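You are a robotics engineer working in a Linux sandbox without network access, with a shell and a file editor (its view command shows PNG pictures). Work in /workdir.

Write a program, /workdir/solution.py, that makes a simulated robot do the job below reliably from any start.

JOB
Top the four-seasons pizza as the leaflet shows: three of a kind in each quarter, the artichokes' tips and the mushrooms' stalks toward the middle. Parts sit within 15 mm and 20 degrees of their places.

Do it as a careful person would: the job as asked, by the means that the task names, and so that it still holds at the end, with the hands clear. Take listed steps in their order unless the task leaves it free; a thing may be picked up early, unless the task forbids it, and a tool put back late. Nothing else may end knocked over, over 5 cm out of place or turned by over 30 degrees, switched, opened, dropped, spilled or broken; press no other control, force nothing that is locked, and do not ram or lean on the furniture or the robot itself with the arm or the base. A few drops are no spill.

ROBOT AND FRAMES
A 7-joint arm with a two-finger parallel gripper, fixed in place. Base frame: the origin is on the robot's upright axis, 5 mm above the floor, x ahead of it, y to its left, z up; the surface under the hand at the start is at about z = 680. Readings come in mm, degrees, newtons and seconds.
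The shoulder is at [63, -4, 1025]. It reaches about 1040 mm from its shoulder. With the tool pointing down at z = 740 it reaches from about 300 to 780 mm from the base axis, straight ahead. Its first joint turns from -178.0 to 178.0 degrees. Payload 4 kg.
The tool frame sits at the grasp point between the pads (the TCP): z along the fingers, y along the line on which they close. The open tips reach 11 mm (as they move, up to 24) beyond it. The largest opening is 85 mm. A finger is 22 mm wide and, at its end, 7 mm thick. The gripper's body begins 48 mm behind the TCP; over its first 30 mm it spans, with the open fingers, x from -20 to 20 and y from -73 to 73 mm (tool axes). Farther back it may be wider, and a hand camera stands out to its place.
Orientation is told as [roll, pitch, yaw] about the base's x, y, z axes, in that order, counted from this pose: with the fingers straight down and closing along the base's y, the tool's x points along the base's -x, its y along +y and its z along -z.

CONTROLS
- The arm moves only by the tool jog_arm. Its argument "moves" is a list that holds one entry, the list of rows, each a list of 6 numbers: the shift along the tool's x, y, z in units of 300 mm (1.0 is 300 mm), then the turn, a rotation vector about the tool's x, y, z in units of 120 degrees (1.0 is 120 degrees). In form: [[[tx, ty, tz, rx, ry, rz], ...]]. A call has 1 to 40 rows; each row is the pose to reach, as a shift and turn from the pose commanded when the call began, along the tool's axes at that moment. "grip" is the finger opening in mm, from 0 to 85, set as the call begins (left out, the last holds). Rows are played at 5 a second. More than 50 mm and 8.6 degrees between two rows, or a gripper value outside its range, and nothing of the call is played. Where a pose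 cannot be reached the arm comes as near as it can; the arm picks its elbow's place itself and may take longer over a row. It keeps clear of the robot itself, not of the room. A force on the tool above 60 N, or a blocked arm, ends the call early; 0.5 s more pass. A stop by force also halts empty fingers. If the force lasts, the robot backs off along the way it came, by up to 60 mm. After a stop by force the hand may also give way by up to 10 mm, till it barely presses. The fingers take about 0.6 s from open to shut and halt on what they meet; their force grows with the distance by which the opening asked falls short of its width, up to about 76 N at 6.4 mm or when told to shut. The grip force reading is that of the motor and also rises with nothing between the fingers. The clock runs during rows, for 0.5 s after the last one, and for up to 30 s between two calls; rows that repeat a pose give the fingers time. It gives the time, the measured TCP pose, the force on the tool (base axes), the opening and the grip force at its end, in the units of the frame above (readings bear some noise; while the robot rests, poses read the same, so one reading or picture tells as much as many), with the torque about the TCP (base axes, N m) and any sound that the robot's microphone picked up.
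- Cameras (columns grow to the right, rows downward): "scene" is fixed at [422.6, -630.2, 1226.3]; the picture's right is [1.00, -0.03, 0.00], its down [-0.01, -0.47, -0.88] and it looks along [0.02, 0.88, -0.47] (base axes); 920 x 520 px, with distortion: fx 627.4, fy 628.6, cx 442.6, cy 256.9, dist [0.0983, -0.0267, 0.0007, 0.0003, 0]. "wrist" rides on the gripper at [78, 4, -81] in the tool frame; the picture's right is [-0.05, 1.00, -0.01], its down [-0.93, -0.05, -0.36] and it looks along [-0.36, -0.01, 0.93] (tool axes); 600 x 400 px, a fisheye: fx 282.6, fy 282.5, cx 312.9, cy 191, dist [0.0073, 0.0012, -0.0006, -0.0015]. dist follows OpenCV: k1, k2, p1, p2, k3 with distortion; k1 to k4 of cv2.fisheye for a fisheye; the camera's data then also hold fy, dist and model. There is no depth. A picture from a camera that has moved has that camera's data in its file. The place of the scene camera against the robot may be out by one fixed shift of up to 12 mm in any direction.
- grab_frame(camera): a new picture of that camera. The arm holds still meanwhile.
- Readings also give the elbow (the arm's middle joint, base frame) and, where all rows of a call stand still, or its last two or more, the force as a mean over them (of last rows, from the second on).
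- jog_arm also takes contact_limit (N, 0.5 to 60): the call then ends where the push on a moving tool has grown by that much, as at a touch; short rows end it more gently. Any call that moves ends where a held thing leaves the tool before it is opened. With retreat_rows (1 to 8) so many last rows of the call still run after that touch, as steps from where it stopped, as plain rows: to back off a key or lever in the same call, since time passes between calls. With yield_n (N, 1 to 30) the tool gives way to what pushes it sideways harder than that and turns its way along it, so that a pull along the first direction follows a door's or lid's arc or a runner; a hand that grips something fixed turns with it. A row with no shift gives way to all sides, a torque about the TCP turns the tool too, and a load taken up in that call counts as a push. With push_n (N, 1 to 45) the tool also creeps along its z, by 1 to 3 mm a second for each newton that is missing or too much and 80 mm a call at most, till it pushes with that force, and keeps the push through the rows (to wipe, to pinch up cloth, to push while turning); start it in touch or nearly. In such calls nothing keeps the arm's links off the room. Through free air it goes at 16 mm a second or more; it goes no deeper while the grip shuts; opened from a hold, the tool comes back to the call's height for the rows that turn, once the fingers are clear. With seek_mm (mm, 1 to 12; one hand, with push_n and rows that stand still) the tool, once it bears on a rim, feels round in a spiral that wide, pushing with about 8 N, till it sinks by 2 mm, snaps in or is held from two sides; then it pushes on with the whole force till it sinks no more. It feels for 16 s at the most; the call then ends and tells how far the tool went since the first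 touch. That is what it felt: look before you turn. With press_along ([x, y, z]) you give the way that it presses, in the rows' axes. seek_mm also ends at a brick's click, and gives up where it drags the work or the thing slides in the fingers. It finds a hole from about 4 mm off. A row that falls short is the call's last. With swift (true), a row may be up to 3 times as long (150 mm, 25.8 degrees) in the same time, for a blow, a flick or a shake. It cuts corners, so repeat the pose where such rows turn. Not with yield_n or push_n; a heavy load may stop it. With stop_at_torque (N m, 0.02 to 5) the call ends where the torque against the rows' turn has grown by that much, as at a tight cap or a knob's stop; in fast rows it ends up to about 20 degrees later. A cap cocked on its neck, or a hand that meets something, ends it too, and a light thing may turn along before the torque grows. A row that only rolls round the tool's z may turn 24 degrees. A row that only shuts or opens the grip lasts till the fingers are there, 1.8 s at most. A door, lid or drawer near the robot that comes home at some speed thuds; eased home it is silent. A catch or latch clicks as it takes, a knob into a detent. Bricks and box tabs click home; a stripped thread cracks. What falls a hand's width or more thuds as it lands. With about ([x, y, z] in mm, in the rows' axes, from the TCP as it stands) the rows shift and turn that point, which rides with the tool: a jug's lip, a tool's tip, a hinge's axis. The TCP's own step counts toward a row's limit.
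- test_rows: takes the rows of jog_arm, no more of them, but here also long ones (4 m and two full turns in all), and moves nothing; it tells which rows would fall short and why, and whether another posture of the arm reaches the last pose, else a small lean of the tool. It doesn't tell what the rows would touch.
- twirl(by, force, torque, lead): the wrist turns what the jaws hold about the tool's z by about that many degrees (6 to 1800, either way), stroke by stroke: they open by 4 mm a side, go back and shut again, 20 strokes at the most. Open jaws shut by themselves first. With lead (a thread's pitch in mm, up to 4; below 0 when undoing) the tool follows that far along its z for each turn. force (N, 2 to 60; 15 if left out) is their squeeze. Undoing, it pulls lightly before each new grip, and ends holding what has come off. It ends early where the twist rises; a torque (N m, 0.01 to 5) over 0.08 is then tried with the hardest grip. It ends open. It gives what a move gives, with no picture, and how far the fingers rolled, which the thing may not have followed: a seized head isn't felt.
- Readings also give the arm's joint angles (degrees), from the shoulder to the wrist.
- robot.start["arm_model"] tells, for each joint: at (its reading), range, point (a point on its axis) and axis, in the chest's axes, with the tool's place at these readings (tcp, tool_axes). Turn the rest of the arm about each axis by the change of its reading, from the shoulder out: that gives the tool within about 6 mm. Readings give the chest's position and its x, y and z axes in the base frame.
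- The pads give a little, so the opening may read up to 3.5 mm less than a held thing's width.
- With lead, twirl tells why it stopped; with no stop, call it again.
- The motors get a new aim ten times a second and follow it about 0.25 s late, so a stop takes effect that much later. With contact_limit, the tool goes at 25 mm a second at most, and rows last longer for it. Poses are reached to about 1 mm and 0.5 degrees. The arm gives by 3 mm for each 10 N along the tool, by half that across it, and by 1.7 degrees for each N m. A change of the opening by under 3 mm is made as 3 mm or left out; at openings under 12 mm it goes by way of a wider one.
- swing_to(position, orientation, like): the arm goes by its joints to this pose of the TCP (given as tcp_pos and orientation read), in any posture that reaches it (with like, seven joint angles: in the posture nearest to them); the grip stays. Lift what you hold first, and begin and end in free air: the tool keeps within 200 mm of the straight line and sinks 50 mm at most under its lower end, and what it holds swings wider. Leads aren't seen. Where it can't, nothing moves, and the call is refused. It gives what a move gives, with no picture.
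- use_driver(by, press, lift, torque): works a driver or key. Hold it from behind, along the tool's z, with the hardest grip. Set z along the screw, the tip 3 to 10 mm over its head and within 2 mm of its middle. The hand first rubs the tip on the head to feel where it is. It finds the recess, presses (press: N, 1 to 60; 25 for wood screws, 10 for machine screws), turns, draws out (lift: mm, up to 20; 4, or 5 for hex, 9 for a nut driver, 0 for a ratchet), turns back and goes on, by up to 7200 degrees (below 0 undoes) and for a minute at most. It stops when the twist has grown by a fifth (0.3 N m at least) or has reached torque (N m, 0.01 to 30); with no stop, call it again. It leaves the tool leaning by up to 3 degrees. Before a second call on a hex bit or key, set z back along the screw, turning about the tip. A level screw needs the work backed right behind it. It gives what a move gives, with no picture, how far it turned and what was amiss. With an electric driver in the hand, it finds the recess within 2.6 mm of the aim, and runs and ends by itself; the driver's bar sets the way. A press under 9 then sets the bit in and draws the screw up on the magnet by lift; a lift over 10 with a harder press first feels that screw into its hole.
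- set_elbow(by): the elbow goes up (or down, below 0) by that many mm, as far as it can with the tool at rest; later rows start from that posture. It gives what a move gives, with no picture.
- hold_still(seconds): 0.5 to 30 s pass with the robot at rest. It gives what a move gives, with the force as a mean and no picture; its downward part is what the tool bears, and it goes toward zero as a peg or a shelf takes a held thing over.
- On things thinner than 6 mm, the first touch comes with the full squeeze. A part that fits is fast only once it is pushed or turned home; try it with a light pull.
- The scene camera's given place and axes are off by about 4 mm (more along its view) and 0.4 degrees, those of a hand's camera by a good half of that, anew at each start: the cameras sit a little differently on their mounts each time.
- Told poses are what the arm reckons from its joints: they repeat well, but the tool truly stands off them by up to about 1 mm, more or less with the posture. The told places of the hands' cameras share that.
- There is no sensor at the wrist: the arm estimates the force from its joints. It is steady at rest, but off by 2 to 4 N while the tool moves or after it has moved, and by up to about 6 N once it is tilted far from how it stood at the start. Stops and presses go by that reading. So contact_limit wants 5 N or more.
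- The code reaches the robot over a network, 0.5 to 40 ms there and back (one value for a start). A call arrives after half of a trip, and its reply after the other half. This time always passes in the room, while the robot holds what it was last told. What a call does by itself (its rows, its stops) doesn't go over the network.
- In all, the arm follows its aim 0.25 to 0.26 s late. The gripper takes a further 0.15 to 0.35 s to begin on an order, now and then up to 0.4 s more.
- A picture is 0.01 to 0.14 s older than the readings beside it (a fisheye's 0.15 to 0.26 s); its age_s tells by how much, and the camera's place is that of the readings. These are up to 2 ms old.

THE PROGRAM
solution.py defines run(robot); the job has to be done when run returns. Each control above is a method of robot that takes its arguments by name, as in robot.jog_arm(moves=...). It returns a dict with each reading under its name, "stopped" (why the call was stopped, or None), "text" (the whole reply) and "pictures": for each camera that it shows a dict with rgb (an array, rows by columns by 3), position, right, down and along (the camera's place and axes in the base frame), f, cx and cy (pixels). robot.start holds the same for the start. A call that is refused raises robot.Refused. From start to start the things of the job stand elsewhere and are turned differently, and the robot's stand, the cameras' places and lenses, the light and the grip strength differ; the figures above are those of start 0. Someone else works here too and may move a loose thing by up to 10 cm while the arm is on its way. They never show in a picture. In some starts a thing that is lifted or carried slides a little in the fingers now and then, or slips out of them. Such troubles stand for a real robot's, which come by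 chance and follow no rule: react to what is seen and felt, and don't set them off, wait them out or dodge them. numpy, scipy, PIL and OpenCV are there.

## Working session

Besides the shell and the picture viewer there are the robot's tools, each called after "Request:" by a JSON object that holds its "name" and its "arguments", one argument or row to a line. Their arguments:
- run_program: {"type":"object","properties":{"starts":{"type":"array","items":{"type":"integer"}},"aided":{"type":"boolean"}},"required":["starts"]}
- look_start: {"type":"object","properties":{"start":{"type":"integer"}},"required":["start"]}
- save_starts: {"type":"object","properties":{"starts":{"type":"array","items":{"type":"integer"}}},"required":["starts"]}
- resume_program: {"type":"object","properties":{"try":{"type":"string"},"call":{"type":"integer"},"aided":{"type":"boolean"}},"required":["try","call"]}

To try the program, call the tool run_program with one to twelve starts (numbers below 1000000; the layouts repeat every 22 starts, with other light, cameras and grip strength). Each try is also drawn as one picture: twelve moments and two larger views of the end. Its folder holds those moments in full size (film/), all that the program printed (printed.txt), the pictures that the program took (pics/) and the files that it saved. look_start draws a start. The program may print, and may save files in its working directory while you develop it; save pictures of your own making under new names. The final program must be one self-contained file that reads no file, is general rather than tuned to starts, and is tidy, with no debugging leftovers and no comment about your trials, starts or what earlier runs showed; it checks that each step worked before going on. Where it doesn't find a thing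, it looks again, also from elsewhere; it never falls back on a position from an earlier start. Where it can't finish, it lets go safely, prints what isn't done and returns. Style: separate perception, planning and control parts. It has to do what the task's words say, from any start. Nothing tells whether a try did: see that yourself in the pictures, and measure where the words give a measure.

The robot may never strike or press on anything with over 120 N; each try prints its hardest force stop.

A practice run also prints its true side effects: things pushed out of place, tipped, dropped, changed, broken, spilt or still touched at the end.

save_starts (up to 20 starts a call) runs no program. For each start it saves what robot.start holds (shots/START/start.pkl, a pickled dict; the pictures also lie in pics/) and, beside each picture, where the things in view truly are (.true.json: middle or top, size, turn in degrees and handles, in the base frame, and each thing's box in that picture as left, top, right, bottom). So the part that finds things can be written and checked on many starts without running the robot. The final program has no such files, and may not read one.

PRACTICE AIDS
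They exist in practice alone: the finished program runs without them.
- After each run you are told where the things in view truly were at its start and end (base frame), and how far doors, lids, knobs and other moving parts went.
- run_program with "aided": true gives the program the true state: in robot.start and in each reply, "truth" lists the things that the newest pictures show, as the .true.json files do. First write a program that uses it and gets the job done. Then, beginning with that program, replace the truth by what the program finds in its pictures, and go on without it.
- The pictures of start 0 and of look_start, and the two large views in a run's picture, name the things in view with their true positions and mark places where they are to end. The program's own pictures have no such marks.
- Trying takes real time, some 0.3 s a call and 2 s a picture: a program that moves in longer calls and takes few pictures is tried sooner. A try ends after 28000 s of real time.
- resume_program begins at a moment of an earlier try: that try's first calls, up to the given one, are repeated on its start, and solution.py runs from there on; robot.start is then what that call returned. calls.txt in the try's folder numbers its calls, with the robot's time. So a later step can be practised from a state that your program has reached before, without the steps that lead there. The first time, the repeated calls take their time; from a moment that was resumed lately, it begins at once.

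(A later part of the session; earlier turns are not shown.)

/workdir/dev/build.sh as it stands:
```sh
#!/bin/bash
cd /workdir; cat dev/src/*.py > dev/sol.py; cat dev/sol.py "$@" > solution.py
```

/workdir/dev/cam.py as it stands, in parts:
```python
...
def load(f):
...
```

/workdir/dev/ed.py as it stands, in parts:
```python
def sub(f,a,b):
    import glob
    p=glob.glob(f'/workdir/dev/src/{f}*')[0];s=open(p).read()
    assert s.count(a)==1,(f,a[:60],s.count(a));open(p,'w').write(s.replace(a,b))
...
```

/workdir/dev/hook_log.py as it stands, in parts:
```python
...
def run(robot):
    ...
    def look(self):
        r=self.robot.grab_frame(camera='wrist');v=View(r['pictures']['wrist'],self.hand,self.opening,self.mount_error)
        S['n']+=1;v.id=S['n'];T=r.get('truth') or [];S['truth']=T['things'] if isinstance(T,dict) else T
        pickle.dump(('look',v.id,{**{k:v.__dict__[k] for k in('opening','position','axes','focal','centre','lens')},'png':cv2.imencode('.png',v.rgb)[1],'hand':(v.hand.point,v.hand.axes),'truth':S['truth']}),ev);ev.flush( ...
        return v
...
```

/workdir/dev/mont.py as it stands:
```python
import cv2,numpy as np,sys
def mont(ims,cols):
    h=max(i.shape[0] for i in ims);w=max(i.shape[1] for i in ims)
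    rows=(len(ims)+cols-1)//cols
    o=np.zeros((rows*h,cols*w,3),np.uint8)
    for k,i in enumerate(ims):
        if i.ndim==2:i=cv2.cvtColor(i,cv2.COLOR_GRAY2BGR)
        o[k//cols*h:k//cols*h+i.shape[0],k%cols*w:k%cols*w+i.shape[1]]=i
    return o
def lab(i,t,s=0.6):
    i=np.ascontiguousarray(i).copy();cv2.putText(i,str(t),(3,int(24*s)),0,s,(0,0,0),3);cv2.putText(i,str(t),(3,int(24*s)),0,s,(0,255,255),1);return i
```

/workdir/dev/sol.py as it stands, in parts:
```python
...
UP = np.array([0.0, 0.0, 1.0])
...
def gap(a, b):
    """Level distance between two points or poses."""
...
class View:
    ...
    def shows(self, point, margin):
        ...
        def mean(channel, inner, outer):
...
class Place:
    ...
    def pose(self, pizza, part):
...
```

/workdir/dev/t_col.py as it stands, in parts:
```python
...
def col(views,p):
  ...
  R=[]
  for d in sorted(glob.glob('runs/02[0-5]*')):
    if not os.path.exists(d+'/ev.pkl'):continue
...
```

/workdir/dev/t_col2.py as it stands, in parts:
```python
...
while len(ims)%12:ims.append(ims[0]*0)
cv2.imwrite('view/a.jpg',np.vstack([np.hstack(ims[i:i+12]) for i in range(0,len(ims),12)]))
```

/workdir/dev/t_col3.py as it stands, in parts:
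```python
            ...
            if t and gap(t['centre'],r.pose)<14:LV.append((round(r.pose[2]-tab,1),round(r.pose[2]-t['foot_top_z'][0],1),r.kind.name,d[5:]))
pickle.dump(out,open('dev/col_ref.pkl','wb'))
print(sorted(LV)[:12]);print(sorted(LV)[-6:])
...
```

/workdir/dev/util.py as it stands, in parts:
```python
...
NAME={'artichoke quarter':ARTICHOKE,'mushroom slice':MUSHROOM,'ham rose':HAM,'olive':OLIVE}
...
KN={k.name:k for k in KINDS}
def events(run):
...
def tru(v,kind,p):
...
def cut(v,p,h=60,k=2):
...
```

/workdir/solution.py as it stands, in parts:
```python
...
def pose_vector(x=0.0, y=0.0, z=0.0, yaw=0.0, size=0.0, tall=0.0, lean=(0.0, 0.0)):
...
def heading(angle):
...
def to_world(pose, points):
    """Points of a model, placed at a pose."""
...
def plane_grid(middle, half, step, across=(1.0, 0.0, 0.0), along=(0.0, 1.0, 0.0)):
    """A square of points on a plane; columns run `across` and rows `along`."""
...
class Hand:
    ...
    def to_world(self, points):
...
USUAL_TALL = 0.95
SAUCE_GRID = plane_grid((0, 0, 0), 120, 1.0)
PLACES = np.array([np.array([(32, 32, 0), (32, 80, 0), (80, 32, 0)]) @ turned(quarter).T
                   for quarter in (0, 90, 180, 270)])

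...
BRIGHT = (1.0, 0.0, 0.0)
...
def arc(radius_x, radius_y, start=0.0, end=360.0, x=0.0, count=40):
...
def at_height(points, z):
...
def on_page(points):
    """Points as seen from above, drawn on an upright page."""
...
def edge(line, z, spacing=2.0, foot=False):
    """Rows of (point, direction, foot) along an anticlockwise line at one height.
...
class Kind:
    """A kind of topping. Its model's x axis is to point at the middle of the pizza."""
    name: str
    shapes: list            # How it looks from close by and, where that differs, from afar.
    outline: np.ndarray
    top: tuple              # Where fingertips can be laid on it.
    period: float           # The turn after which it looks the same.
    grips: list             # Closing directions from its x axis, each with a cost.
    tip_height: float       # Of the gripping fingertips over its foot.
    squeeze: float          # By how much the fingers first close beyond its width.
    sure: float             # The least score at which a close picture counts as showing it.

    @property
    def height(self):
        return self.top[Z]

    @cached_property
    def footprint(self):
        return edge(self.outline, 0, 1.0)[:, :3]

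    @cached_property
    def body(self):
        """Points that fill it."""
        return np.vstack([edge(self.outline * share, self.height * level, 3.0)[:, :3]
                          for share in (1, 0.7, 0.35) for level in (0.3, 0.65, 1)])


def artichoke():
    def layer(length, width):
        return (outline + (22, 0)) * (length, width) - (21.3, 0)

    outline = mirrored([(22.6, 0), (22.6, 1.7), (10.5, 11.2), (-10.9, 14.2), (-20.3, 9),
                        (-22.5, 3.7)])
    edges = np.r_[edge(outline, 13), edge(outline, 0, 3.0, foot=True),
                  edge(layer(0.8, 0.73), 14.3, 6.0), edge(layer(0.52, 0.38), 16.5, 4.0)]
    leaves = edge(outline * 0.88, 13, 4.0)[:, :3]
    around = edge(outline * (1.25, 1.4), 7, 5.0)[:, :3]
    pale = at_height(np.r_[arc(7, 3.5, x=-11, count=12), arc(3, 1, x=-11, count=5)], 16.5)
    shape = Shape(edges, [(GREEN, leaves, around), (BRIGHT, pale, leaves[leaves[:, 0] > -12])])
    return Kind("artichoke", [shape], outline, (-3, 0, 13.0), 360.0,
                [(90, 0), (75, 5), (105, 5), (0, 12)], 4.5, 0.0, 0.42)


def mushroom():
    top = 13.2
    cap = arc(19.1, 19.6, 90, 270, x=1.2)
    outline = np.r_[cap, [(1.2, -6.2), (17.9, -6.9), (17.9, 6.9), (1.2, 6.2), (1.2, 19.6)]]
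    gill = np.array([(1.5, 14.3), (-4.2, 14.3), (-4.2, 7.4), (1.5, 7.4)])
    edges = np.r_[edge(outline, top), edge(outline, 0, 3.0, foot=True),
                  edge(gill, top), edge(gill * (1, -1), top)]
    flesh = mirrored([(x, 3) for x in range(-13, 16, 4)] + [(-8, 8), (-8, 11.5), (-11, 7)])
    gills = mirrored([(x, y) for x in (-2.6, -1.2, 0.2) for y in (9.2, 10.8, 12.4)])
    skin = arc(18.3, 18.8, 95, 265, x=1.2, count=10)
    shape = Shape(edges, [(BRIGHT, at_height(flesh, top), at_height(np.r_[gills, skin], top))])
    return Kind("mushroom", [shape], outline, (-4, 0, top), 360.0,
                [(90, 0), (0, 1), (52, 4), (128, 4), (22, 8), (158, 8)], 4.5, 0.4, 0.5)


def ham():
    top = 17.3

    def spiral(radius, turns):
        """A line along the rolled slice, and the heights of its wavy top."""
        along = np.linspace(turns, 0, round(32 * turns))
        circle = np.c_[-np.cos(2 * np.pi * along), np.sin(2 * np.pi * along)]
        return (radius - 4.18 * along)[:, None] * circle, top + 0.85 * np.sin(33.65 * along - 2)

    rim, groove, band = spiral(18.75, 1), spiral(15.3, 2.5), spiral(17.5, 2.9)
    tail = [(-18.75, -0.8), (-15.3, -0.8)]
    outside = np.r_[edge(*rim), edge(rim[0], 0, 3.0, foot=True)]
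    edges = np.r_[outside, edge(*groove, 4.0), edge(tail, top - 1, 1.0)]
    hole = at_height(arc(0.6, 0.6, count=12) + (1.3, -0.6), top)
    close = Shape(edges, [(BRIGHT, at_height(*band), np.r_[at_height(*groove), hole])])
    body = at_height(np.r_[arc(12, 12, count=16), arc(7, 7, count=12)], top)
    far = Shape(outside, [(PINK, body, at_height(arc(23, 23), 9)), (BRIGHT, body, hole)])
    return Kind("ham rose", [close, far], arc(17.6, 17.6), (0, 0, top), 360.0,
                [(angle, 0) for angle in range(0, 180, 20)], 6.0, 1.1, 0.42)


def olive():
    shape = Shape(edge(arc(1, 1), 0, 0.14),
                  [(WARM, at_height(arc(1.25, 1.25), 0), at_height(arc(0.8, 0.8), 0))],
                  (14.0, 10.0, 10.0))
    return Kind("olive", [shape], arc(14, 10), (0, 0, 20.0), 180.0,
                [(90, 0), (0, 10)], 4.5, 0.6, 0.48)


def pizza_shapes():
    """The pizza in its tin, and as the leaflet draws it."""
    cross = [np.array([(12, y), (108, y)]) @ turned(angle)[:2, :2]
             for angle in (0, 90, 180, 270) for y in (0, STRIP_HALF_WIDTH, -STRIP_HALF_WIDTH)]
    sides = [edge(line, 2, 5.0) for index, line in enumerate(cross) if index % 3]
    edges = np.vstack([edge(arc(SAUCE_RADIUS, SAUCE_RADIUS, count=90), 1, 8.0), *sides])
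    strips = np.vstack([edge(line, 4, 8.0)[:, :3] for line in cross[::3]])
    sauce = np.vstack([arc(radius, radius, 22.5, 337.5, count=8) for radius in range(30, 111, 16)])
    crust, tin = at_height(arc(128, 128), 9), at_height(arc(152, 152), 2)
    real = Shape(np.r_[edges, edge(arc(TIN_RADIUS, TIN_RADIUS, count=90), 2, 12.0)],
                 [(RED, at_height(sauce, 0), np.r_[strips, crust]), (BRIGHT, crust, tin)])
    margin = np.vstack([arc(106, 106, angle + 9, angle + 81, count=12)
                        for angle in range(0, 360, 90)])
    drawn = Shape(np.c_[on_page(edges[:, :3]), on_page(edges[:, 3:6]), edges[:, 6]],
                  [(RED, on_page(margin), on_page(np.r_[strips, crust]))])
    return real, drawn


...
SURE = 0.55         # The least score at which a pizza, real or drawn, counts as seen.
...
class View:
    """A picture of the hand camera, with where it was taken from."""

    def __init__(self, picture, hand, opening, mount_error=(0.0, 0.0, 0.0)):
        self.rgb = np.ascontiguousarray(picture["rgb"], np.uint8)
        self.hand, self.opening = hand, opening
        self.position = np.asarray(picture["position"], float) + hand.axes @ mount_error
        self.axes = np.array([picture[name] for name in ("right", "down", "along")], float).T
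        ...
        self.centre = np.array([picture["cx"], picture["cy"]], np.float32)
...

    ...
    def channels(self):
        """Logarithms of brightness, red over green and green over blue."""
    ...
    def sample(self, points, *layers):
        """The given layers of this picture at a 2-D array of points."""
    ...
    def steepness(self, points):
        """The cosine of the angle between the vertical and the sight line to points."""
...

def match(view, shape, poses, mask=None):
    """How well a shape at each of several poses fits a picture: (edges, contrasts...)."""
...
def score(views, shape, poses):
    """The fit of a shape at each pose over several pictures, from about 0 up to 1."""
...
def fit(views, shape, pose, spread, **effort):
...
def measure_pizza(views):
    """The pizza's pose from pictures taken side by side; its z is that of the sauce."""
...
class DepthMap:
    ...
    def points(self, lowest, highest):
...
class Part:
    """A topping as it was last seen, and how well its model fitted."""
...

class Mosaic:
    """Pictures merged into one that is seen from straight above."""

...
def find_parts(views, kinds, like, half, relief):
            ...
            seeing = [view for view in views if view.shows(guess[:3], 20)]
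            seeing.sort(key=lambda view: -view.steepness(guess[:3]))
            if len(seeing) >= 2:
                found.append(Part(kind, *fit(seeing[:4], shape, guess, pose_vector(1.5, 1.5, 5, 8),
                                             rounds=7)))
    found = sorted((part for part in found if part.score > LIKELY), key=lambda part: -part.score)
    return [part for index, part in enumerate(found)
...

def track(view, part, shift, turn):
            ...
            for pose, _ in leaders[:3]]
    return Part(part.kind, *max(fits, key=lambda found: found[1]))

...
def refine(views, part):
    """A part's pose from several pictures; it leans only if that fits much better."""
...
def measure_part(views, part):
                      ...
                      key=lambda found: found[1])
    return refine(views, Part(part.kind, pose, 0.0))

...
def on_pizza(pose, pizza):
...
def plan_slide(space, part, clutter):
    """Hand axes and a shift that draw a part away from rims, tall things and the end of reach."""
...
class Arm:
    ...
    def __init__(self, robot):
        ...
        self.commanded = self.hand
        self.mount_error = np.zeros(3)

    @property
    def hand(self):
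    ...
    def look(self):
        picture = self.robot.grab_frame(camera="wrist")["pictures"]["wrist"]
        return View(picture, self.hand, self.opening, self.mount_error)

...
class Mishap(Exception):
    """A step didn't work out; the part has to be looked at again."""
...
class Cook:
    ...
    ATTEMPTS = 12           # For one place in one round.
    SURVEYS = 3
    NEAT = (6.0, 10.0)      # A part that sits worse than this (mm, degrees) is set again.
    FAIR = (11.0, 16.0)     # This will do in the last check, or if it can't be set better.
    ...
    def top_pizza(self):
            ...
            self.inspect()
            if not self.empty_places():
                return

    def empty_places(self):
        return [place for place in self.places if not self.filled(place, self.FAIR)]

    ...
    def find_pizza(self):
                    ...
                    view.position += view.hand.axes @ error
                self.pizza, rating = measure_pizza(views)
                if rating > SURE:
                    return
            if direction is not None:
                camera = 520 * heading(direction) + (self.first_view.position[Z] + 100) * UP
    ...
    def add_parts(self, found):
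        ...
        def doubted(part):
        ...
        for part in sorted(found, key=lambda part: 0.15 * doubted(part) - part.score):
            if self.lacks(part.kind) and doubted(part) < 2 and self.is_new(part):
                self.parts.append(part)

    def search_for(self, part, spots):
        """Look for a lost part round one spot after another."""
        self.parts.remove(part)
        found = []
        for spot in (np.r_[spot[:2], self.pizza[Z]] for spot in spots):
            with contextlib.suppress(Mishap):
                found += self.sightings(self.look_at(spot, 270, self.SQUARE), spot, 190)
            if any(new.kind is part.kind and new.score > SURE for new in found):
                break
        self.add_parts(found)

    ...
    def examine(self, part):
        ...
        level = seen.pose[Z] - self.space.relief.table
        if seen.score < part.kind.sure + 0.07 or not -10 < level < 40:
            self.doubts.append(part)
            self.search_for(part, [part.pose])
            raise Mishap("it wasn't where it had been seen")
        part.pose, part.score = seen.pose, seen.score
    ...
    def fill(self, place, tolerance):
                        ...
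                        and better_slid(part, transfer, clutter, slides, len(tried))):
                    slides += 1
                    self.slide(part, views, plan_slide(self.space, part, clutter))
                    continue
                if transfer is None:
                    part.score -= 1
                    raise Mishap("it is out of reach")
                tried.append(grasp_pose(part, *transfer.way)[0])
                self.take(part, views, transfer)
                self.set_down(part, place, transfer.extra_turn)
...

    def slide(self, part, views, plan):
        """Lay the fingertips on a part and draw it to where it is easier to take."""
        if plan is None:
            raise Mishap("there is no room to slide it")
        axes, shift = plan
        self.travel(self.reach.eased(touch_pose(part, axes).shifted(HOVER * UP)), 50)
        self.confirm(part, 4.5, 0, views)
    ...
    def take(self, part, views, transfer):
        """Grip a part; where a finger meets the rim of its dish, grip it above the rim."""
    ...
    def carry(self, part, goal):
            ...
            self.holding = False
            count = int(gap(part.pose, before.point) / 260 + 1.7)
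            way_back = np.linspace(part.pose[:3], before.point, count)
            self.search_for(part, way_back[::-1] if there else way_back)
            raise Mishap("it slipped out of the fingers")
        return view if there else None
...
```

```bash
cd /workdir; cat > dev/t_col4.py <<'E'
from util import *
from t_col import col
ref=pickle.load(open('dev/col_ref.pkl','rb'));R=[]
for d in sorted(glob.glob('runs/02[0-5]*')):
    if not os.path.exists(d+'/ev.pkl'):continue
    V,E=events(d[5:])
    for n,a,r in E:
        if n=='track':
            t=tru(a[0],r.kind,r.pose)
            if t and gap(t['centre'],r.pose)<6:R.append((r.kind.name,col([a[0]],r)[0]-ref[d[5:]][0],r.score,d[5:],a[0].id,cut(a[0],r.pose[:3]+8*UP,48,1)))
ims=[]
for k in KN:
    A=[r for r in R if r[0]==k];C=np.array([r[1] for r in A]);print(k,len(A),np.isnan(C[:,0]).sum());print(np.nanpercentile(C,[0,1,50,99,100],axis=0).T)
    for j in range(3):
        o=np.argsort(np.nan_to_num(C[:,j],nan=np.nanmedian(C[:,j])))
        for i in [*o[:2],*o[-2:]]:
            im=A[i][5].copy();cv2.putText(im,f'{C[i,j]:.2f} {A[i][2]:.2f}',(1,10),0,0.36,(0,255,255),1);ims.append(im)
cv2.imwrite('view/a.jpg',np.vstack([np.hstack(ims[i:i+12]) for i in range(0,len(ims),12)]))
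E
python3 dev/t_col4.py
```

```text
artichoke 570 0
[[-1.15 -1.09 -0.55 -0.12 -0.05]
 [-0.03 -0.03  0.01  0.09  0.1 ]
 [ 0.09  0.1   0.33  0.64  0.77]]
mushroom 562 0
[[-0.55 -0.52 -0.14  0.08  0.14]
 [-0.03 -0.01  0.02  0.09  0.11]
 [-0.04 -0.04  0.02  0.13  0.15]]
ham rose 551 0
[[-1.18 -1.09 -0.5  -0.19 -0.1 ]
 [ 0.18  0.23  0.37  0.53  0.56]
 [-0.15 -0.15 -0.04  0.13  0.18]]
olive 575 0
[[-2.22 -2.07 -1.3  -0.88 -0.75]
 [ 0.04  0.07  0.18  0.31  0.45]
 [-0.17 -0.16 -0.09 -0.02  0.22]]
```

View /workdir/view/a.jpg

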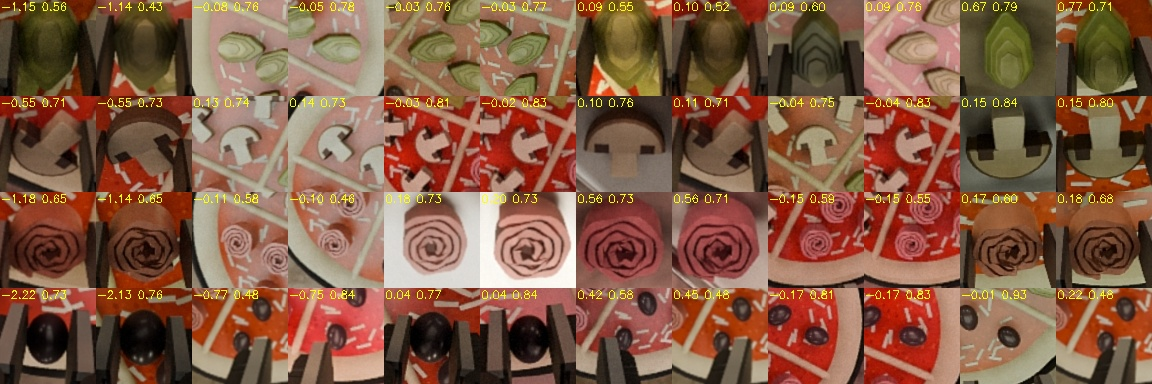

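```bash
cd /workdir; grep -H "PRINT" runs/02[0-5]*/log.txt | grep -v "All twelve" | cut -d/ -f2- | sort | uniq -c | cut -c1-110; for i in 1 2 3 4 5; do cat runs/026_start10$i/printed.txt; done
```

```text
      5 020_start12/log.txt:PRINT artichoke: it wasn't between the fingers
      1 020_start3/log.txt:PRINT mushroom: it wasn't where it had been seen
      1 020_start7/log.txt:PRINT mushroom: it wasn't between the fingers
      1 020_start7/log.txt:PRINT mushroom: it wasn't where it had been seen
      1 021_start1/log.txt:PRINT ham rose: it wasn't between the fingers
      1 021_start1/log.txt:PRINT ham rose: it wasn't where it had been seen
      6 021_start1/log.txt:PRINT ham rose: there is no room to slide it
      1 021_start4/log.txt:PRINT artichoke: it wasn't between the fingers
      1 021_start4/log.txt:PRINT artichoke: it wasn't where it had been seen
      1 021_start9/log.txt:PRINT artichoke: it wasn't between the fingers
      1 021_start9/log.txt:PRINT artichoke: it wasn't where it had been seen
      1 022_start18/log.txt:PRINT artichoke: it wasn't between the fingers
      1 022_start18/log.txt:PRINT artichoke: it wasn't where it had been seen
      1 022_start21/log.txt:PRINT artichoke: it wasn't between the fingers
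      1 022_start21/log.txt:PRINT artichoke: it wasn't where it had been seen
      1 023_start28/log.txt:PRINT mushroom: it slipped out of the fingers
      1 023_start29/log.txt:PRINT Not done: these places are empty or off: ham rose, ham rose, ham rose, olive
      1 023_start29/log.txt:PRINT Stopped: the pizza is lost from sight.
      1 023_start29/log.txt:PRINT artichoke: it wasn't where it had been seen
      1 023_start29/log.txt:PRINT artichoke: the fingertips didn't come to rest on it
      1 023_start29/log.txt:PRINT ham rose: its place wasn't reached
     35 023_start29/log.txt:PRINT ham rose: there is no free way
     36 023_start29/log.txt:PRINT olive: there is no free way
      1 023_start33/log.txt:PRINT ham rose: it wasn't between the fingers
      1 023_start33/log.txt:PRINT ham rose: it wasn't where it had been seen
      1 023_start39/log.txt:PRINT olive: it wasn't between the fingers
      1 025_start29/log.txt:PRINT artichoke: it wasn't between the fingers
      1 025_start29/log.txt:PRINT artichoke: it wasn't where it had been seen
      1 025_start30/log.txt:PRINT ham rose: the fingers closed on nothing
      1 025_start34/log.txt:PRINT artichoke: it wasn't between the fingers
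      1 025_start34/log.txt:PRINT artichoke: it wasn't where it had been seen
All twelve toppings are in their places.
ham rose: it wasn't between the fingers
ham rose: it wasn't where it had been seen
All twelve toppings are in their places.
artichoke: it wasn't between the fingers
artichoke: it wasn't where it had been seen
All twelve toppings are in their places.
All twelve toppings are in their places.
All twelve toppings are in their places.
```

```bash
cd /workdir; cat dev/ed.py; cp -r dev/src dev/src_026; python3 - <<'E'
import sys;sys.path.insert(0,'/workdir/dev')
from ed import *
sub('10','''    sure: float             # The least score at which a close picture counts as showing it.
''','''    sure: float             # The least score at which a close picture counts as showing it.
    colours: tuple          # The lowest and highest values of its channels, less the crust's.
''')
sub('10','''    @cached_property
    def body(self):''','''    @cached_property
    def face(self):
        """Points that show its colour from above."""
        level = self.height / 2 if self.shapes[0].radii else self.height
        return np.vstack([edge(self.outline * share, level, 3.0)[:, :3]
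                          for share in (0.25, 0.5, 0.75)])

    @cached_property
    def body(self):''')
sub('10','''(0, 12)], 4.5, 0.0, 0.42)''','''(0, 12)], 4.5, 0.0, 0.42,
                ((-1.5, -0.1, 0.05), (0.1, 0.14, 0.9)))''')
sub('10','''(158, 8)], 4.5, 0.4, 0.5)''','''(158, 8)], 4.5, 0.4, 0.5,
                ((-0.8, -0.08, -0.1), (0.3, 0.14, 0.2)))''')
sub('10','''6.0, 1.1, 0.42)''','''6.0, 1.1, 0.42,
                ((-1.5, 0.1, -0.22), (0.1, 0.62, 0.22)))''')
sub('10','''    return Kind("olive", [shape], arc(14, 10), (0, 0, 20.0), 180.0,
                [(90, 0), (0, 10)], 4.5, 0.6, 0.48)''','''    return Kind("olive", [shape], arc(14, 10), (0, 0, 20.0), 180.0,
                [(90, 0), (0, 10)], 4.5, 0.6, 0.48,
                ((-3.0, 0.03, -0.22), (-0.7, 0.35, 0.05)))''')
sub('20','''    """A picture of the hand camera, with where it was taken from."""

    def __init__(self, picture, hand, opening, mount_error=(0.0, 0.0, 0.0)):''','''    """A picture of the hand camera, with where it was taken from and how it shows the crust."""

    def __init__(self, picture, hand, opening, mount_error=(0.0, 0.0, 0.0), crust=None):''')
sub('20','''        self.hand, self.opening = hand, opening
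''','''        self.hand, self.opening, self.crust = hand, opening, crust
''')
sub('20','''def match(view, shape''','''def colour_at(views, points):
    """The median channels of the points that pictures show, or None if all are hidden."""
    samples = [view.sample(points[None], view.channels, view.clear) for view in views]
    colours = np.vstack([channels[seen > 0.99] for channels, seen in samples])
    return np.median(colours, 0) if len(colours) else None


def match(view, shape''')
sub('10','''SAUCE_GRID = plane_grid((0, 0, 0), 120, 1.0)
''','''SAUCE_GRID = plane_grid((0, 0, 0), 120, 1.0)
CRUST = np.array([128 * heading(angle) + 9 * UP for angle in range(0, 360, 9)])
''')
sub('10','''    crust, tin = at_height(arc(128, 128), 9), at_height(arc(152, 152), 2)
''','''    tin = at_height(arc(152, 152), 2)
''')
sub('10','''np.r_[strips, crust]), (BRIGHT, crust, tin)])''','''np.r_[strips, CRUST]), (BRIGHT, CRUST, tin)])''')
sub('10','''on_page(np.r_[strips, crust]))])''','''on_page(np.r_[strips, CRUST]))])''')
sub('40','''class Mosaic:''','''def sighted(views, kind, pose, rating):
    """A part at a fitted pose; a colour that its kind doesn't have lowers its score."""
    colour = colour_at(views, to_world(pose, kind.face))
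    if colour is not None:
        colour -= views[0].crust
        rating -= 1.5 * np.abs(colour - np.clip(colour, *kind.colours)).sum()
    return Part(kind, pose, float(rating))


class Mosaic:''')
sub('40','''            seeing.sort(key=lambda view: -view.steepness(guess[:3]))
            if len(seeing) >= 2:
                found.append(Part(kind, *fit(seeing[:4], shape, guess, pose_vector(1.5, 1.5, 5, 8),
                                             rounds=7)))
''','''            seeing = sorted(seeing, key=lambda view: -view.steepness(guess[:3]))[:4]
            if len(seeing) >= 2:
                best = fit(seeing, shape, guess, pose_vector(1.5, 1.5, 5, 8), rounds=7)
                found.append(sighted(seeing, kind, *best))
''')
sub('40','''    return Part(part.kind, *max(fits, key=lambda found: found[1]))''','''    return sighted([view], part.kind, *max(fits, key=lambda found: found[1]))''')
sub('40','''    return refine(views, Part(part.kind, pose, 0.0))''','''    seen = refine(views, Part(part.kind, pose, 0.0))
    return sighted(views, part.kind, seen.pose, seen.score)''')
sub('70','''        self.mount_error = np.zeros(3)
''','''        self.mount_error = np.zeros(3)
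        self.crust_colour = None
''')
sub('70','''self.opening, self.mount_error)''','''self.opening, self.mount_error, self.crust_colour)''')
sub('80','''                self.pizza, rating = measure_pizza(views)
                if rating > SURE:
''','''                self.pizza, rating = measure_pizza(views)
                if rating > SURE:
                    self.arm.crust_colour = colour_at(views, to_world(self.pizza, CRUST))
''')
sub('80','''            if any(new.kind is part.kind and new.score > SURE for new in found):
                break
''','')
sub('80','''"""Look for a lost part round one spot after another."""''','''"""Look for a lost part round each of some spots."""''')
sub('80','''                    slides += 1
                    self.slide(part, views, plan_slide(self.space, part, clutter))
                    continue
                if transfer is None:
                    part.score -= 1
                    raise Mishap("it is out of reach")
''','''                    slides += 1
                    if plan := plan_slide(self.space, part, clutter):
                        self.slide(part, views, *plan)
                        continue
                if transfer is None:
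                    self.doubt(part)
                    raise Mishap("it is out of reach")
''')
sub('80','''    def slide(self, part, views, plan):
        """Lay the fingertips on a part and draw it to where it is easier to take."""
        if plan is None:
            raise Mishap("there is no room to slide it")
        axes, shift = plan
''','''    def slide(self, part, views, axes, shift):
        """Lay the fingertips on a part and draw it to where it is easier to take."""
''')
sub('80','''    def search_for(self, part, spots):
        """Look for a lost part round each of some spots."""
        self.parts.remove(part)
''','''    def doubt(self, part):
        """Forget a part; if it is sighted there again, other sightings go before it."""
        self.parts.remove(part)
        self.doubts.append(part)

    def search(self, spots):
        """Look for lost parts round each of some spots."""
''')
sub('80','''not -10 < level < 40:
            self.doubts.append(part)
            self.search_for(part, [part.pose])
''','''not -7 < level < 40:
            self.doubt(part)
            self.search([part.pose])
''')
sub('80','''            count = int(gap(part.pose, before.point) / 260 + 1.7)
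            way_back = np.linspace(part.pose[:3], before.point, count)
            self.search_for(part, way_back[::-1] if there else way_back)
''','''            self.parts.remove(part)
            count = int(gap(part.pose, before.point) / 200 + 1.7)
            self.search(np.linspace(part.pose[:3], before.point, count))
''')
sub('80','''            if not self.empty_places():
                return
''','''            if not self.empty_places():
                return
            for part in [part for part in self.parts if not on_pizza(part.pose, self.pizza)]:
                self.doubt(part)
''')
sub('80','''doubted(part) < 2 and''','''doubted(part) < self.DOUBTS and''')
sub('80','''    SURVEYS = 3
''','''    SURVEYS = 6
    DOUBTS = 3              # After so many, a sighting at that spot no longer counts.
''')
E
sed -i "s/self.opening,self.mount_error)/self.opening,self.mount_error,self.crust_colour)/; s/('opening','position'/('crust','opening','position'/" dev/hook_log.py
bash dev/build.sh; python3 -c "import solution"; awk 'length>100' solution.py; grep -n "search_for" solution.py
```

```text
def sub(f,a,b):
    import glob
    p=glob.glob(f'/workdir/dev/src/{f}*')[0];s=open(p).read()
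    assert s.count(a)==1,(f,a[:60],s.count(a));open(p,'w').write(s.replace(a,b))
def between(f,a,b,new):
    import glob
    p=glob.glob(f'/workdir/dev/src/{f}*')[0];s=open(p).read()
    i=s.index(a);j=s.index(b,i+1) if b else len(s);open(p,'w').write(s[:i]+new+s[j:])
```

```bash
cd /workdir; cat > dev/t_col5.py <<'E'
from util import *
import collections
ref=pickle.load(open('dev/col_ref.pkl','rb'));S=collections.defaultdict(list);P=[]
for d in sorted(glob.glob('runs/02[0-5]*')):
    if not os.path.exists(d+'/ev.pkl'):continue
    V,E=events(d[5:])
    for v in V.values():v.crust=ref[d[5:]][0]
    for n,a,r in E:
        if n in('find_parts','measure_part','track'):
            vs0=[a[0]] if n=='track' else a[0]
            T=[t for v in vs0 for t in v.truth]
            for p in (r if n=='find_parts' else [r]):
                near=[t['name'] for t in T if t['name'] in NAME and gap(t['centre'],p.pose)<14]
                ok=any(NAME[x] is p.kind for x in near)
                vs=[v for v in vs0 if v.shows(p.pose[:3],20)] if n=='find_parts' else vs0
                vs=sorted(vs,key=lambda v:-v.steepness(p.pose[:3]))[:4]
                if not vs:continue
                q=sighted(vs,p.kind,p.pose,p.score)
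                S[(n,p.kind.name[:3],ok)].append(round(q.score*100))
                if ok and q.score<p.score-0.001:P.append((d[5:],n,p.kind.name,round(p.score,2),round(q.score,2)))
for k in sorted(S):print(*k,len(S[k]),sorted(S[k],reverse=not k[2])[:8])
print(P)
E
python3 dev/t_col5.py; bash dev/build.sh dev/hook_log.py
```

```text
bash:  9599 Killed                     python3 dev/t_col5.py
```

```bash
cd /workdir; sed -i 's/^    V,E=events(d\[5:\])$/    V=E=None;import gc;gc.collect();V,E=events(d[5:])/' dev/t_col5.py; python3 dev/t_col5.py; free -m
```

```text
find_parts art False 11 [18, 4, -4, -14, -42, -49, -53, -53]
find_parts art True 100 [60, 63, 63, 65, 68, 68, 68, 68]
find_parts ham False 35 [49, 38, 38, 37, 37, 32, 29, 29]
find_parts ham True 92 [63, 65, 67, 68, 70, 72, 72, 72]
find_parts mus False 34 [50, 49, 48, 45, 45, 44, 44, 42]
find_parts mus True 93 [57, 57, 57, 58, 58, 58, 58, 59]
find_parts oli False 53 [73, 65, 63, 62, 60, 58, 58, 57]
find_parts oli True 90 [81, 82, 82, 83, 83, 84, 84, 85]
measure_part art False 7 [24, 18, 16, 12, 8, 3, -1]
measure_part art True 123 [64, 64, 64, 65, 66, 68, 68, 70]
measure_part ham False 2 [13, 7]
measure_part ham True 110 [55, 55, 57, 58, 58, 58, 59, 61]
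measure_part mus False 2 [14, 12]
measure_part mus True 112 [74, 74, 74, 74, 74, 75, 75, 75]
measure_part oli True 106 [63, 71, 73, 78, 78, 79, 80, 82]
track art False 6 [21, 17, 9, 4, -1, -7]
track art True 579 [43, 43, 43, 44, 44, 44, 45, 49]
track ham False 2 [8, 4]
track ham True 551 [44, 46, 46, 48, 48, 49, 50, 50]
track mus False 2 [14, -45]
track mus True 562 [66, 68, 68, 68, 69, 69, 69, 69]
track oli True 577 [-25, -22, 6, 47, 52, 57, 58, 59]
[('020_start16', 'track', 'olive', 0.65, -0.22), ('020_start17', 'track', 'olive', 0.56, -0.25), ('021_start4', 'track', 'olive', 0.58, 0.47), ('022_start10', 'track', 'olive', 0.78, 0.72), ('025_start25', 'track', 'olive', 0.48, 0.06)]
               total        used        free      shared  buff/cache   available
Mem:            3983         343        2076          13        1789        3640
Swap:              0           0           0
```

Request:
{"name": "run_program", "arguments": {
  "starts": [100,36,40,41],
  "aided": true
}}

```text
start 100: the program ran to its end; ended at 638 s after 439 calls; force stops 0; side effects: none; picture: runs/027_start100/film.png
truly, at the start (base frame, mm): artichoke quarter middle [386.0, 222.0, 748.0], turned -179.0 degrees; artichoke quarter middle [221.0, 640.0, 752.0], turned -144.0 degrees; artichoke quarter middle [47.0, 567.0, 748.0], turned 109.0 degrees; mushroom slice middle [473.0, 151.0, 748.0], turned 147.0 degrees; mushroom slice middle [609.0, 198.0, 752.0], turned -133.0 degrees; mushroom slice middle [226.0, 866.0, 748.0], turned -53.0 degrees; ham rose middle [155.0, 597.0, 750.0], turned -129.0 degrees; ham rose middle [759.0, 219.0, 750.0], turned -73.0 degrees; ham rose middle [514.0, 329.0, 753.0], turned 20.0 degrees; olive middle [78.0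, 760.0, 755.0], turned -150.0 degrees; olive middle [576.0, 66.0, 751.0], turned -43.0 degrees; olive middle [-22.0, 631.0, 751.0], turned 126.0 degrees; pizza base middle [373.0, 478.0, 755.0], turned -30.0 degrees; pizza tin middle [373.0, 478.0, 749.0], turned -30.0 degrees; artichoke dish middle [286.0, 708.0, 748.0], turned -32.0 degrees; olive dish middle [92.0, 748.0, 748.0], turned 148.0 degrees
truly, at the end (base frame, mm): artichoke quarter middle [446.0, 468.0, 759.0], turned 170.0 degrees; artichoke quarter middle [410.0, 488.0, 759.0], turned -165.0 degrees; artichoke quarter middle [433.0, 525.0, 759.0], turned -143.0 degrees; mushroom slice middle [384.0, 553.0, 759.0], turned -98.0 degrees; mushroom slice middle [327.0, 536.0, 759.0], turned -51.0 degrees; mushroom slice middle [363.0, 516.0, 759.0], turned -75.0 degrees; ham rose middle [315.0, 433.0, 761.0], turned 36.0 degrees; ham rose middle [337.0, 469.0, 761.0], turned 13.0 degrees; ham rose middle [300.0, 489.0, 761.0], turned -10.0 degrees; olive middle [384.0, 441.0, 762.0], turned -73.0 degrees; olive middle [363.0, 404.0, 762.0], turned -98.0 degrees; olive middle [419.0, 420.0, 762.0], turned 130.0 degrees; pizza base middle [373.0, 478.0, 755.0], turned -30.0 degrees; pizza tin middle [373.0, 478.0, 749.0], turned -30.0 degrees; mushroom dish middle [533.0, 346.0, 748.0], turned -48.0 degrees; pizza leaflet middle [652.0, 646.0, 872.0], turned -29.0 degrees
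All twelve toppings are in their places.

start 36: the program ran to its end; ended at 562 s after 409 calls; force stops 0; side effects: none; picture: runs/027_start36/film.png
truly, at the start (base frame, mm): artichoke quarter middle [691.0, 173.0, 705.0], turned 160.0 degrees; artichoke quarter middle [355.0, 465.0, 708.0], turned -123.0 degrees; artichoke quarter middle [502.0, 534.0, 705.0], turned 8.0 degrees; mushroom slice middle [562.0, 88.0, 708.0], turned 180.0 degrees; mushroom slice middle [625.0, 114.0, 708.0], turned 57.0 degrees; mushroom slice middle [106.0, 607.0, 704.0], turned -72.0 degrees; ham rose middle [200.0, 330.0, 706.0], turned 4.0 degrees; ham rose middle [396.0, 694.0, 706.0], turned 61.0 degrees; ham rose middle [201.0, 608.0, 706.0], turned -85.0 degrees; olive middle [639.0, -6.0, 711.0], turned 174.0 degrees; olive middle [638.0, -100.0, 707.0], turned -130.0 degrees; olive middle [589.0, -9.0, 711.0], turned 41.0 degrees; pizza base middle [446.0, 260.0, 711.0], turned -44.0 degrees; pizza tin middle [446.0, 260.0, 706.0], turned -44.0 degrees; artichoke dish middle [325.0, 436.0, 705.0], turned -57.0 degrees; pizza leaflet middle [751.0, 346.0, 827.0], turned -61.0 degrees
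truly, at the end (base frame, mm): artichoke quarter middle [518.0, 293.0, 715.0], turned -155.0 degrees; artichoke quarter middle [518.0, 230.0, 715.0], turned 163.0 degrees; artichoke quarter middle [488.0, 261.0, 715.0], turned -179.0 degrees; mushroom slice middle [474.0, 336.0, 715.0], turned -110.0 degrees; mushroom slice middle [411.0, 334.0, 715.0], turned -65.0 degrees; mushroom slice middle [444.0, 304.0, 715.0], turned -88.0 degrees; ham rose middle [369.0, 290.0, 716.0], turned -20.0 degrees; ham rose middle [403.0, 259.0, 716.0], turned -1.0 degrees; ham rose middle [371.0, 226.0, 716.0], turned 25.0 degrees; olive middle [446.0, 217.0, 718.0], turned -87.0 degrees; olive middle [479.0, 185.0, 718.0], turned -64.0 degrees; olive middle [415.0, 184.0, 718.0], turned -106.0 degrees; pizza base middle [446.0, 260.0, 711.0], turned -44.0 degrees; pizza tin middle [446.0, 260.0, 706.0], turned -44.0 degrees; mushroom dish middle [561.0, 84.0, 705.0], turned -52.0 degrees; artichoke dish middle [325.0, 435.0, 705.0], turned -57.0 degrees
All twelve toppings are in their places.

start 40: the program ran to its end; ended at 570 s after 392 calls; force stops 0; side effects: none; picture: runs/027_start40/film.png
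truly, at the start (base frame, mm): artichoke quarter middle [259.0, 516.0, 729.0], turned -21.0 degrees; artichoke quarter middle [159.0, 484.0, 725.0], turned -115.0 degrees; artichoke quarter middle [309.0, 543.0, 729.0], turned -52.0 degrees; mushroom slice middle [726.0, 54.0, 729.0], turned 15.0 degrees; mushroom slice middle [564.0, 144.0, 729.0], turned 89.0 degrees; mushroom slice middle [428.0, 680.0, 725.0], turned -49.0 degrees; ham rose middle [502.0, 112.0, 731.0], turned -113.0 degrees; ham rose middle [144.0, 760.0, 726.0], turned 5.0 degrees; ham rose middle [698.0, 259.0, 726.0], turned -97.0 degrees; olive middle [404.0, 85.0, 728.0], turned 26.0 degrees; olive middle [464.0, -2.0, 728.0], turned -111.0 degrees; olive middle [196.0, 703.0, 732.0], turned 2.0 degrees; mushroom dish middle [570.0, 161.0, 726.0], turned -46.0 degrees; ham dish middle [667.0, 26.0, 726.0], turned 133.0 degrees; pizza base middle [421.0, 365.0, 731.0], turned -102.0 degrees; pizza tin middle [421.0, 365.0, 726.0], turned -102.0 degrees
truly, at the end (base frame, mm): artichoke quarter middle [490.0, 320.0, 735.0], turned 149.0 degrees; artichoke quarter middle [436.0, 284.0, 735.0], turned 99.0 degrees; artichoke quarter middle [444.0, 330.0, 735.0], turned 124.0 degrees; mushroom slice middle [467.0, 435.0, 735.0], turned -123.0 degrees; mushroom slice middle [503.0, 380.0, 735.0], turned -170.0 degrees; mushroom slice middle [458.0, 389.0, 735.0], turned -147.0 degrees; ham rose middle [407.0, 447.0, 737.0], turned -85.0 degrees; ham rose middle [398.0, 402.0, 737.0], turned -58.0 degrees; ham rose middle [352.0, 410.0, 737.0], turned -38.0 degrees; olive middle [340.0, 351.0, 738.0], turned 8.0 degrees; olive middle [375.0, 296.0, 738.0], turned 59.0 degrees; olive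 middle [385.0, 340.0, 738.0], turned -150.0 degrees; pizza base middle [421.0, 365.0, 731.0], turned -102.0 degrees; pizza tin middle [421.0, 365.0, 726.0], turned -102.0 degrees; mushroom dish middle [570.0, 161.0, 726.0], turned -46.0 degrees; artichoke dish middle [305.0, 561.0, 726.0], turned -53.0 degrees
All twelve toppings are in their places.

start 41: the program ran to its end; ended at 598 s after 419 calls; force stops 0; side effects: none; picture: runs/027_start41/film.png
truly, at the start (base frame, mm): artichoke quarter middle [477.0, 29.0, 788.0], turned 65.0 degrees; artichoke quarter middle [529.0, -61.0, 792.0], turned 19.0 degrees; artichoke quarter middle [628.0, -170.0, 792.0], turned -89.0 degrees; mushroom slice middle [453.0, -674.0, 787.0], turned 121.0 degrees; mushroom slice middle [262.0, -456.0, 792.0], turned 8.0 degrees; mushroom slice middle [662.0, -32.0, 792.0], turned 140.0 degrees; ham rose middle [720.0, 93.0, 789.0], turned -176.0 degrees; ham rose middle [382.0, -503.0, 794.0], turned 135.0 degrees; ham rose middle [777.0, -115.0, 789.0], turned 13.0 degrees; olive middle [164.0, -653.0, 791.0], turned -125.0 degrees; olive middle [99.0, -507.0, 791.0], turned -125.0 degrees; olive middle [429.0, -607.0, 791.0], turned -65.0 degrees; mushroom dish middle [317.0, -498.0, 788.0], turned -118.0 degrees; pizza base middle [440.0, -308.0, 795.0], turned -129.0 degrees; pizza tin middle [440.0, -308.0, 789.0], turned -129.0 degrees; olive dish middle [233.0, -599.0, 788.0], turned -126.0 degrees
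truly, at the end (base frame, mm): artichoke quarter middle [414.0, -392.0, 800.0], turned 75.0 degrees; artichoke quarter middle [483.0, -384.0, 800.0], turned 119.0 degrees; artichoke quarter middle [445.0, -354.0, 800.0], turned 96.0 degrees; mushroom slice middle [485.0, -304.0, 799.0], turned -173.0 degrees; mushroom slice middle [525.0, -335.0, 799.0], turned 163.0 degrees; mushroom slice middle [517.0, -265.0, 799.0], turned -150.0 degrees; ham rose middle [396.0, -232.0, 802.0], turned -63.0 degrees; ham rose middle [464.0, -225.0, 802.0], turned -111.0 degrees; ham rose middle [434.0, -263.0, 802.0], turned -87.0 degrees; olive middle [363.0, -353.0, 803.0], turned -142.0 degrees; olive middle [354.0, -284.0, 803.0], turned 162.0 degrees; olive middle [392.0, -314.0, 803.0], turned -171.0 degrees; pizza base middle [440.0, -308.0, 795.0], turned -129.0 degrees; pizza tin middle [440.0, -308.0, 789.0], turned -129.0 degrees; artichoke dish middle [576.0, -123.0, 788.0], turned -133.0 degrees; mushroom dish middle [317.0, -498.0, 788.0], turned -118.0 degrees
All twelve toppings are in their places.
```

```bash
cd /workdir; grep -H "PRINT\|RESULT" runs/027*/log.txt | cut -d/ -f2- | cut -c1-150; grep find_parts runs/027_start100/log.txt | cut -c1-600 | tail -n +2
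```

```text
027_start100/log.txt:PRINT All twelve toppings are in their places.
027_start100/log.txt:RESULT 1/0 2/1 1/2 0/0 0/1 2/0 2/2 1/2 1/2 1/2 0/2 1/0 quarter 0
027_start36/log.txt:PRINT artichoke: it wasn't where it had been seen
027_start36/log.txt:PRINT All twelve toppings are in their places.
027_start36/log.txt:RESULT 1/0 2/1 3/5 2/1 2/1 3/2 0/2 1/1 2/2 1/2 1/2 1/6 quarter -0
027_start40/log.txt:PRINT All twelve toppings are in their places.
027_start40/log.txt:RESULT 2/1 1/3 1/1 1/0 1/1 1/0 1/1 1/4 1/5 1/3 0/3 0/2 quarter -0
027_start41/log.txt:PRINT All twelve toppings are in their places.
027_start41/log.txt:RESULT 0/0 1/0 1/2 2/1 0/1 1/0 2/3 2/2 3/4 2/3 2/9 3/1 quarter 0
```

View /workdir/runs/027_start100/film.png

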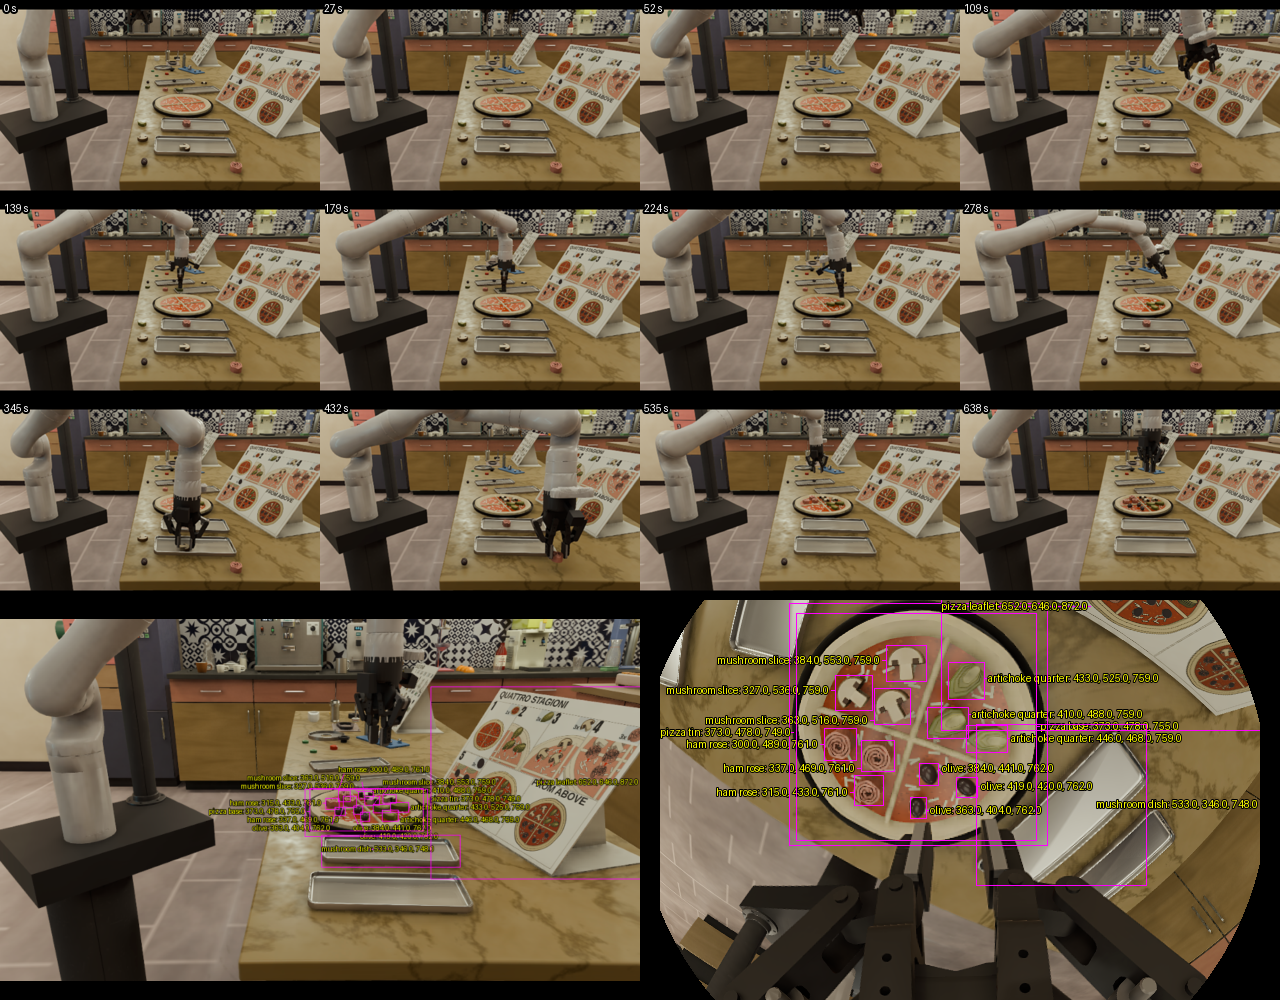

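```bash
cd /workdir; sed -n 418,432p runs/026_start100/calls.txt | tr '\n' ';'; echo; cat > dev/t_force.py <<'E'
import glob,re,sys,collections,numpy as np
S=collections.defaultdict(list)
for f in sorted(glob.glob('runs/02[0-9]*/log.txt')):
    L=open(f).read().split('\n');kind=None
    for i,l in enumerate(L):
        m=re.match(r'  (?:track|measure_part)\[\d+\] \S+ (\w+)',l)
        if m:kind=m[1]
        if l.startswith('  feel') :
            ask,w,g=map(float,l.split()[1:4])
            nxt=[]
            for k in L[i+1:i+12]:
                m=re.search(r' w([\d.]+)/([\d.]+) g([\d.]+)',k)
                if m:
                    if abs(float(m[1])-ask)>0.05:break
                    nxt.append(float(m[3]))
            if nxt:S[kind].append((g,round(np.mean(nxt),2),round(w-ask,1)))
for k,v in S.items():
    v=np.array(v);print(k,len(v));print(np.percentile(v,[0,5,25,50,75,95,100],axis=0).T.round(2))
print(sorted(S['oliv'])[:25])
E
python3 dev/t_force.py
```

```text
418 609.4 s jog_arm;419 609.4 s grab_frame;420 612.2 s jog_arm;421 612.2 s grab_frame;422 619.5 s jog_arm;423 622.3 s jog_arm;424 622.3 s grab_frame;425 625.1 s jog_arm;426 625.1 s grab_frame;427 632.5 s jog_arm;428 635.3 s jog_arm;429 635.4 s grab_frame;430 638.1 s jog_arm;431 638.1 s grab_frame;432 645.6 s jog_arm;
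arti 108
[[ 0.43  0.51  0.8   1.12  1.63  2.37  3.72]
 [ 0.13  0.4   0.74  1.15  1.6   2.44  3.8 ]
 [-0.3  -0.06  0.18  0.3   0.52  0.76  1.  ]]
mush 107
[[ 0.08  0.43  0.53  0.63  0.84  1.49  2.58]
 [ 0.03  0.27  0.49  0.63  0.86  1.28  3.  ]
 [-1.9  -0.3   0.1   0.3   0.6   0.8   1.  ]]
ham 103
[[ 0.42  0.43  0.52  0.6   0.8   0.98  1.28]
 [ 0.13  0.32  0.47  0.6   0.74  1.03  1.57]
 [-0.4  -0.3  -0.1   0.1   0.4   0.79  0.9 ]]
oliv 112
[[ 0.42  0.5   0.75  1.17  1.76  2.59  4.57]
 [ 0.07  0.37  0.72  1.1   1.61  2.73  4.4 ]
 [-0.1   0.    0.2   0.4   0.5   0.8   1.  ]]
[(0.42, np.float64(0.53), 0.1), (0.43, np.float64(0.3), 0.3), (0.45, np.float64(0.27), 0.1), (0.48, np.float64(0.07), 0.8), (0.48, np.float64(0.4), 0.6), (0.5, np.float64(0.23), 0.4), (0.5, np.float64(0.28), 0.1), (0.5, np.float64(0.6), 0.3), (0.53, np.float64(0.5), 0.5), (0.55, np.float64(0.4), 0.1), (0.57, np.float64(0.4), 0.4), (0.57, np.float64(0.83), 0.4), (0.6, np.float64(0.43), 0.0), (0.65, np.float64(0.48), 0.1), (0.65, np.float64(0.67), 0.0), (0.65, np.float64(0.8), 0.4), (0.65, np.float64(0.92), 0.0), (0.67, np.float64(0.97), 0.1), (0.68, np.float64(0.63), 0.2), (0.68, np.float64(0.67), 0.3), (0.68, np.float64(0.73), 0.0), (0.68, np.float64(0.85), 0.4), (0.7, np.float64(1.12), 0.0), (0.72, np.float64(0.77), -0.1), (0.72, np.float64(1.03), 0.3)]
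```

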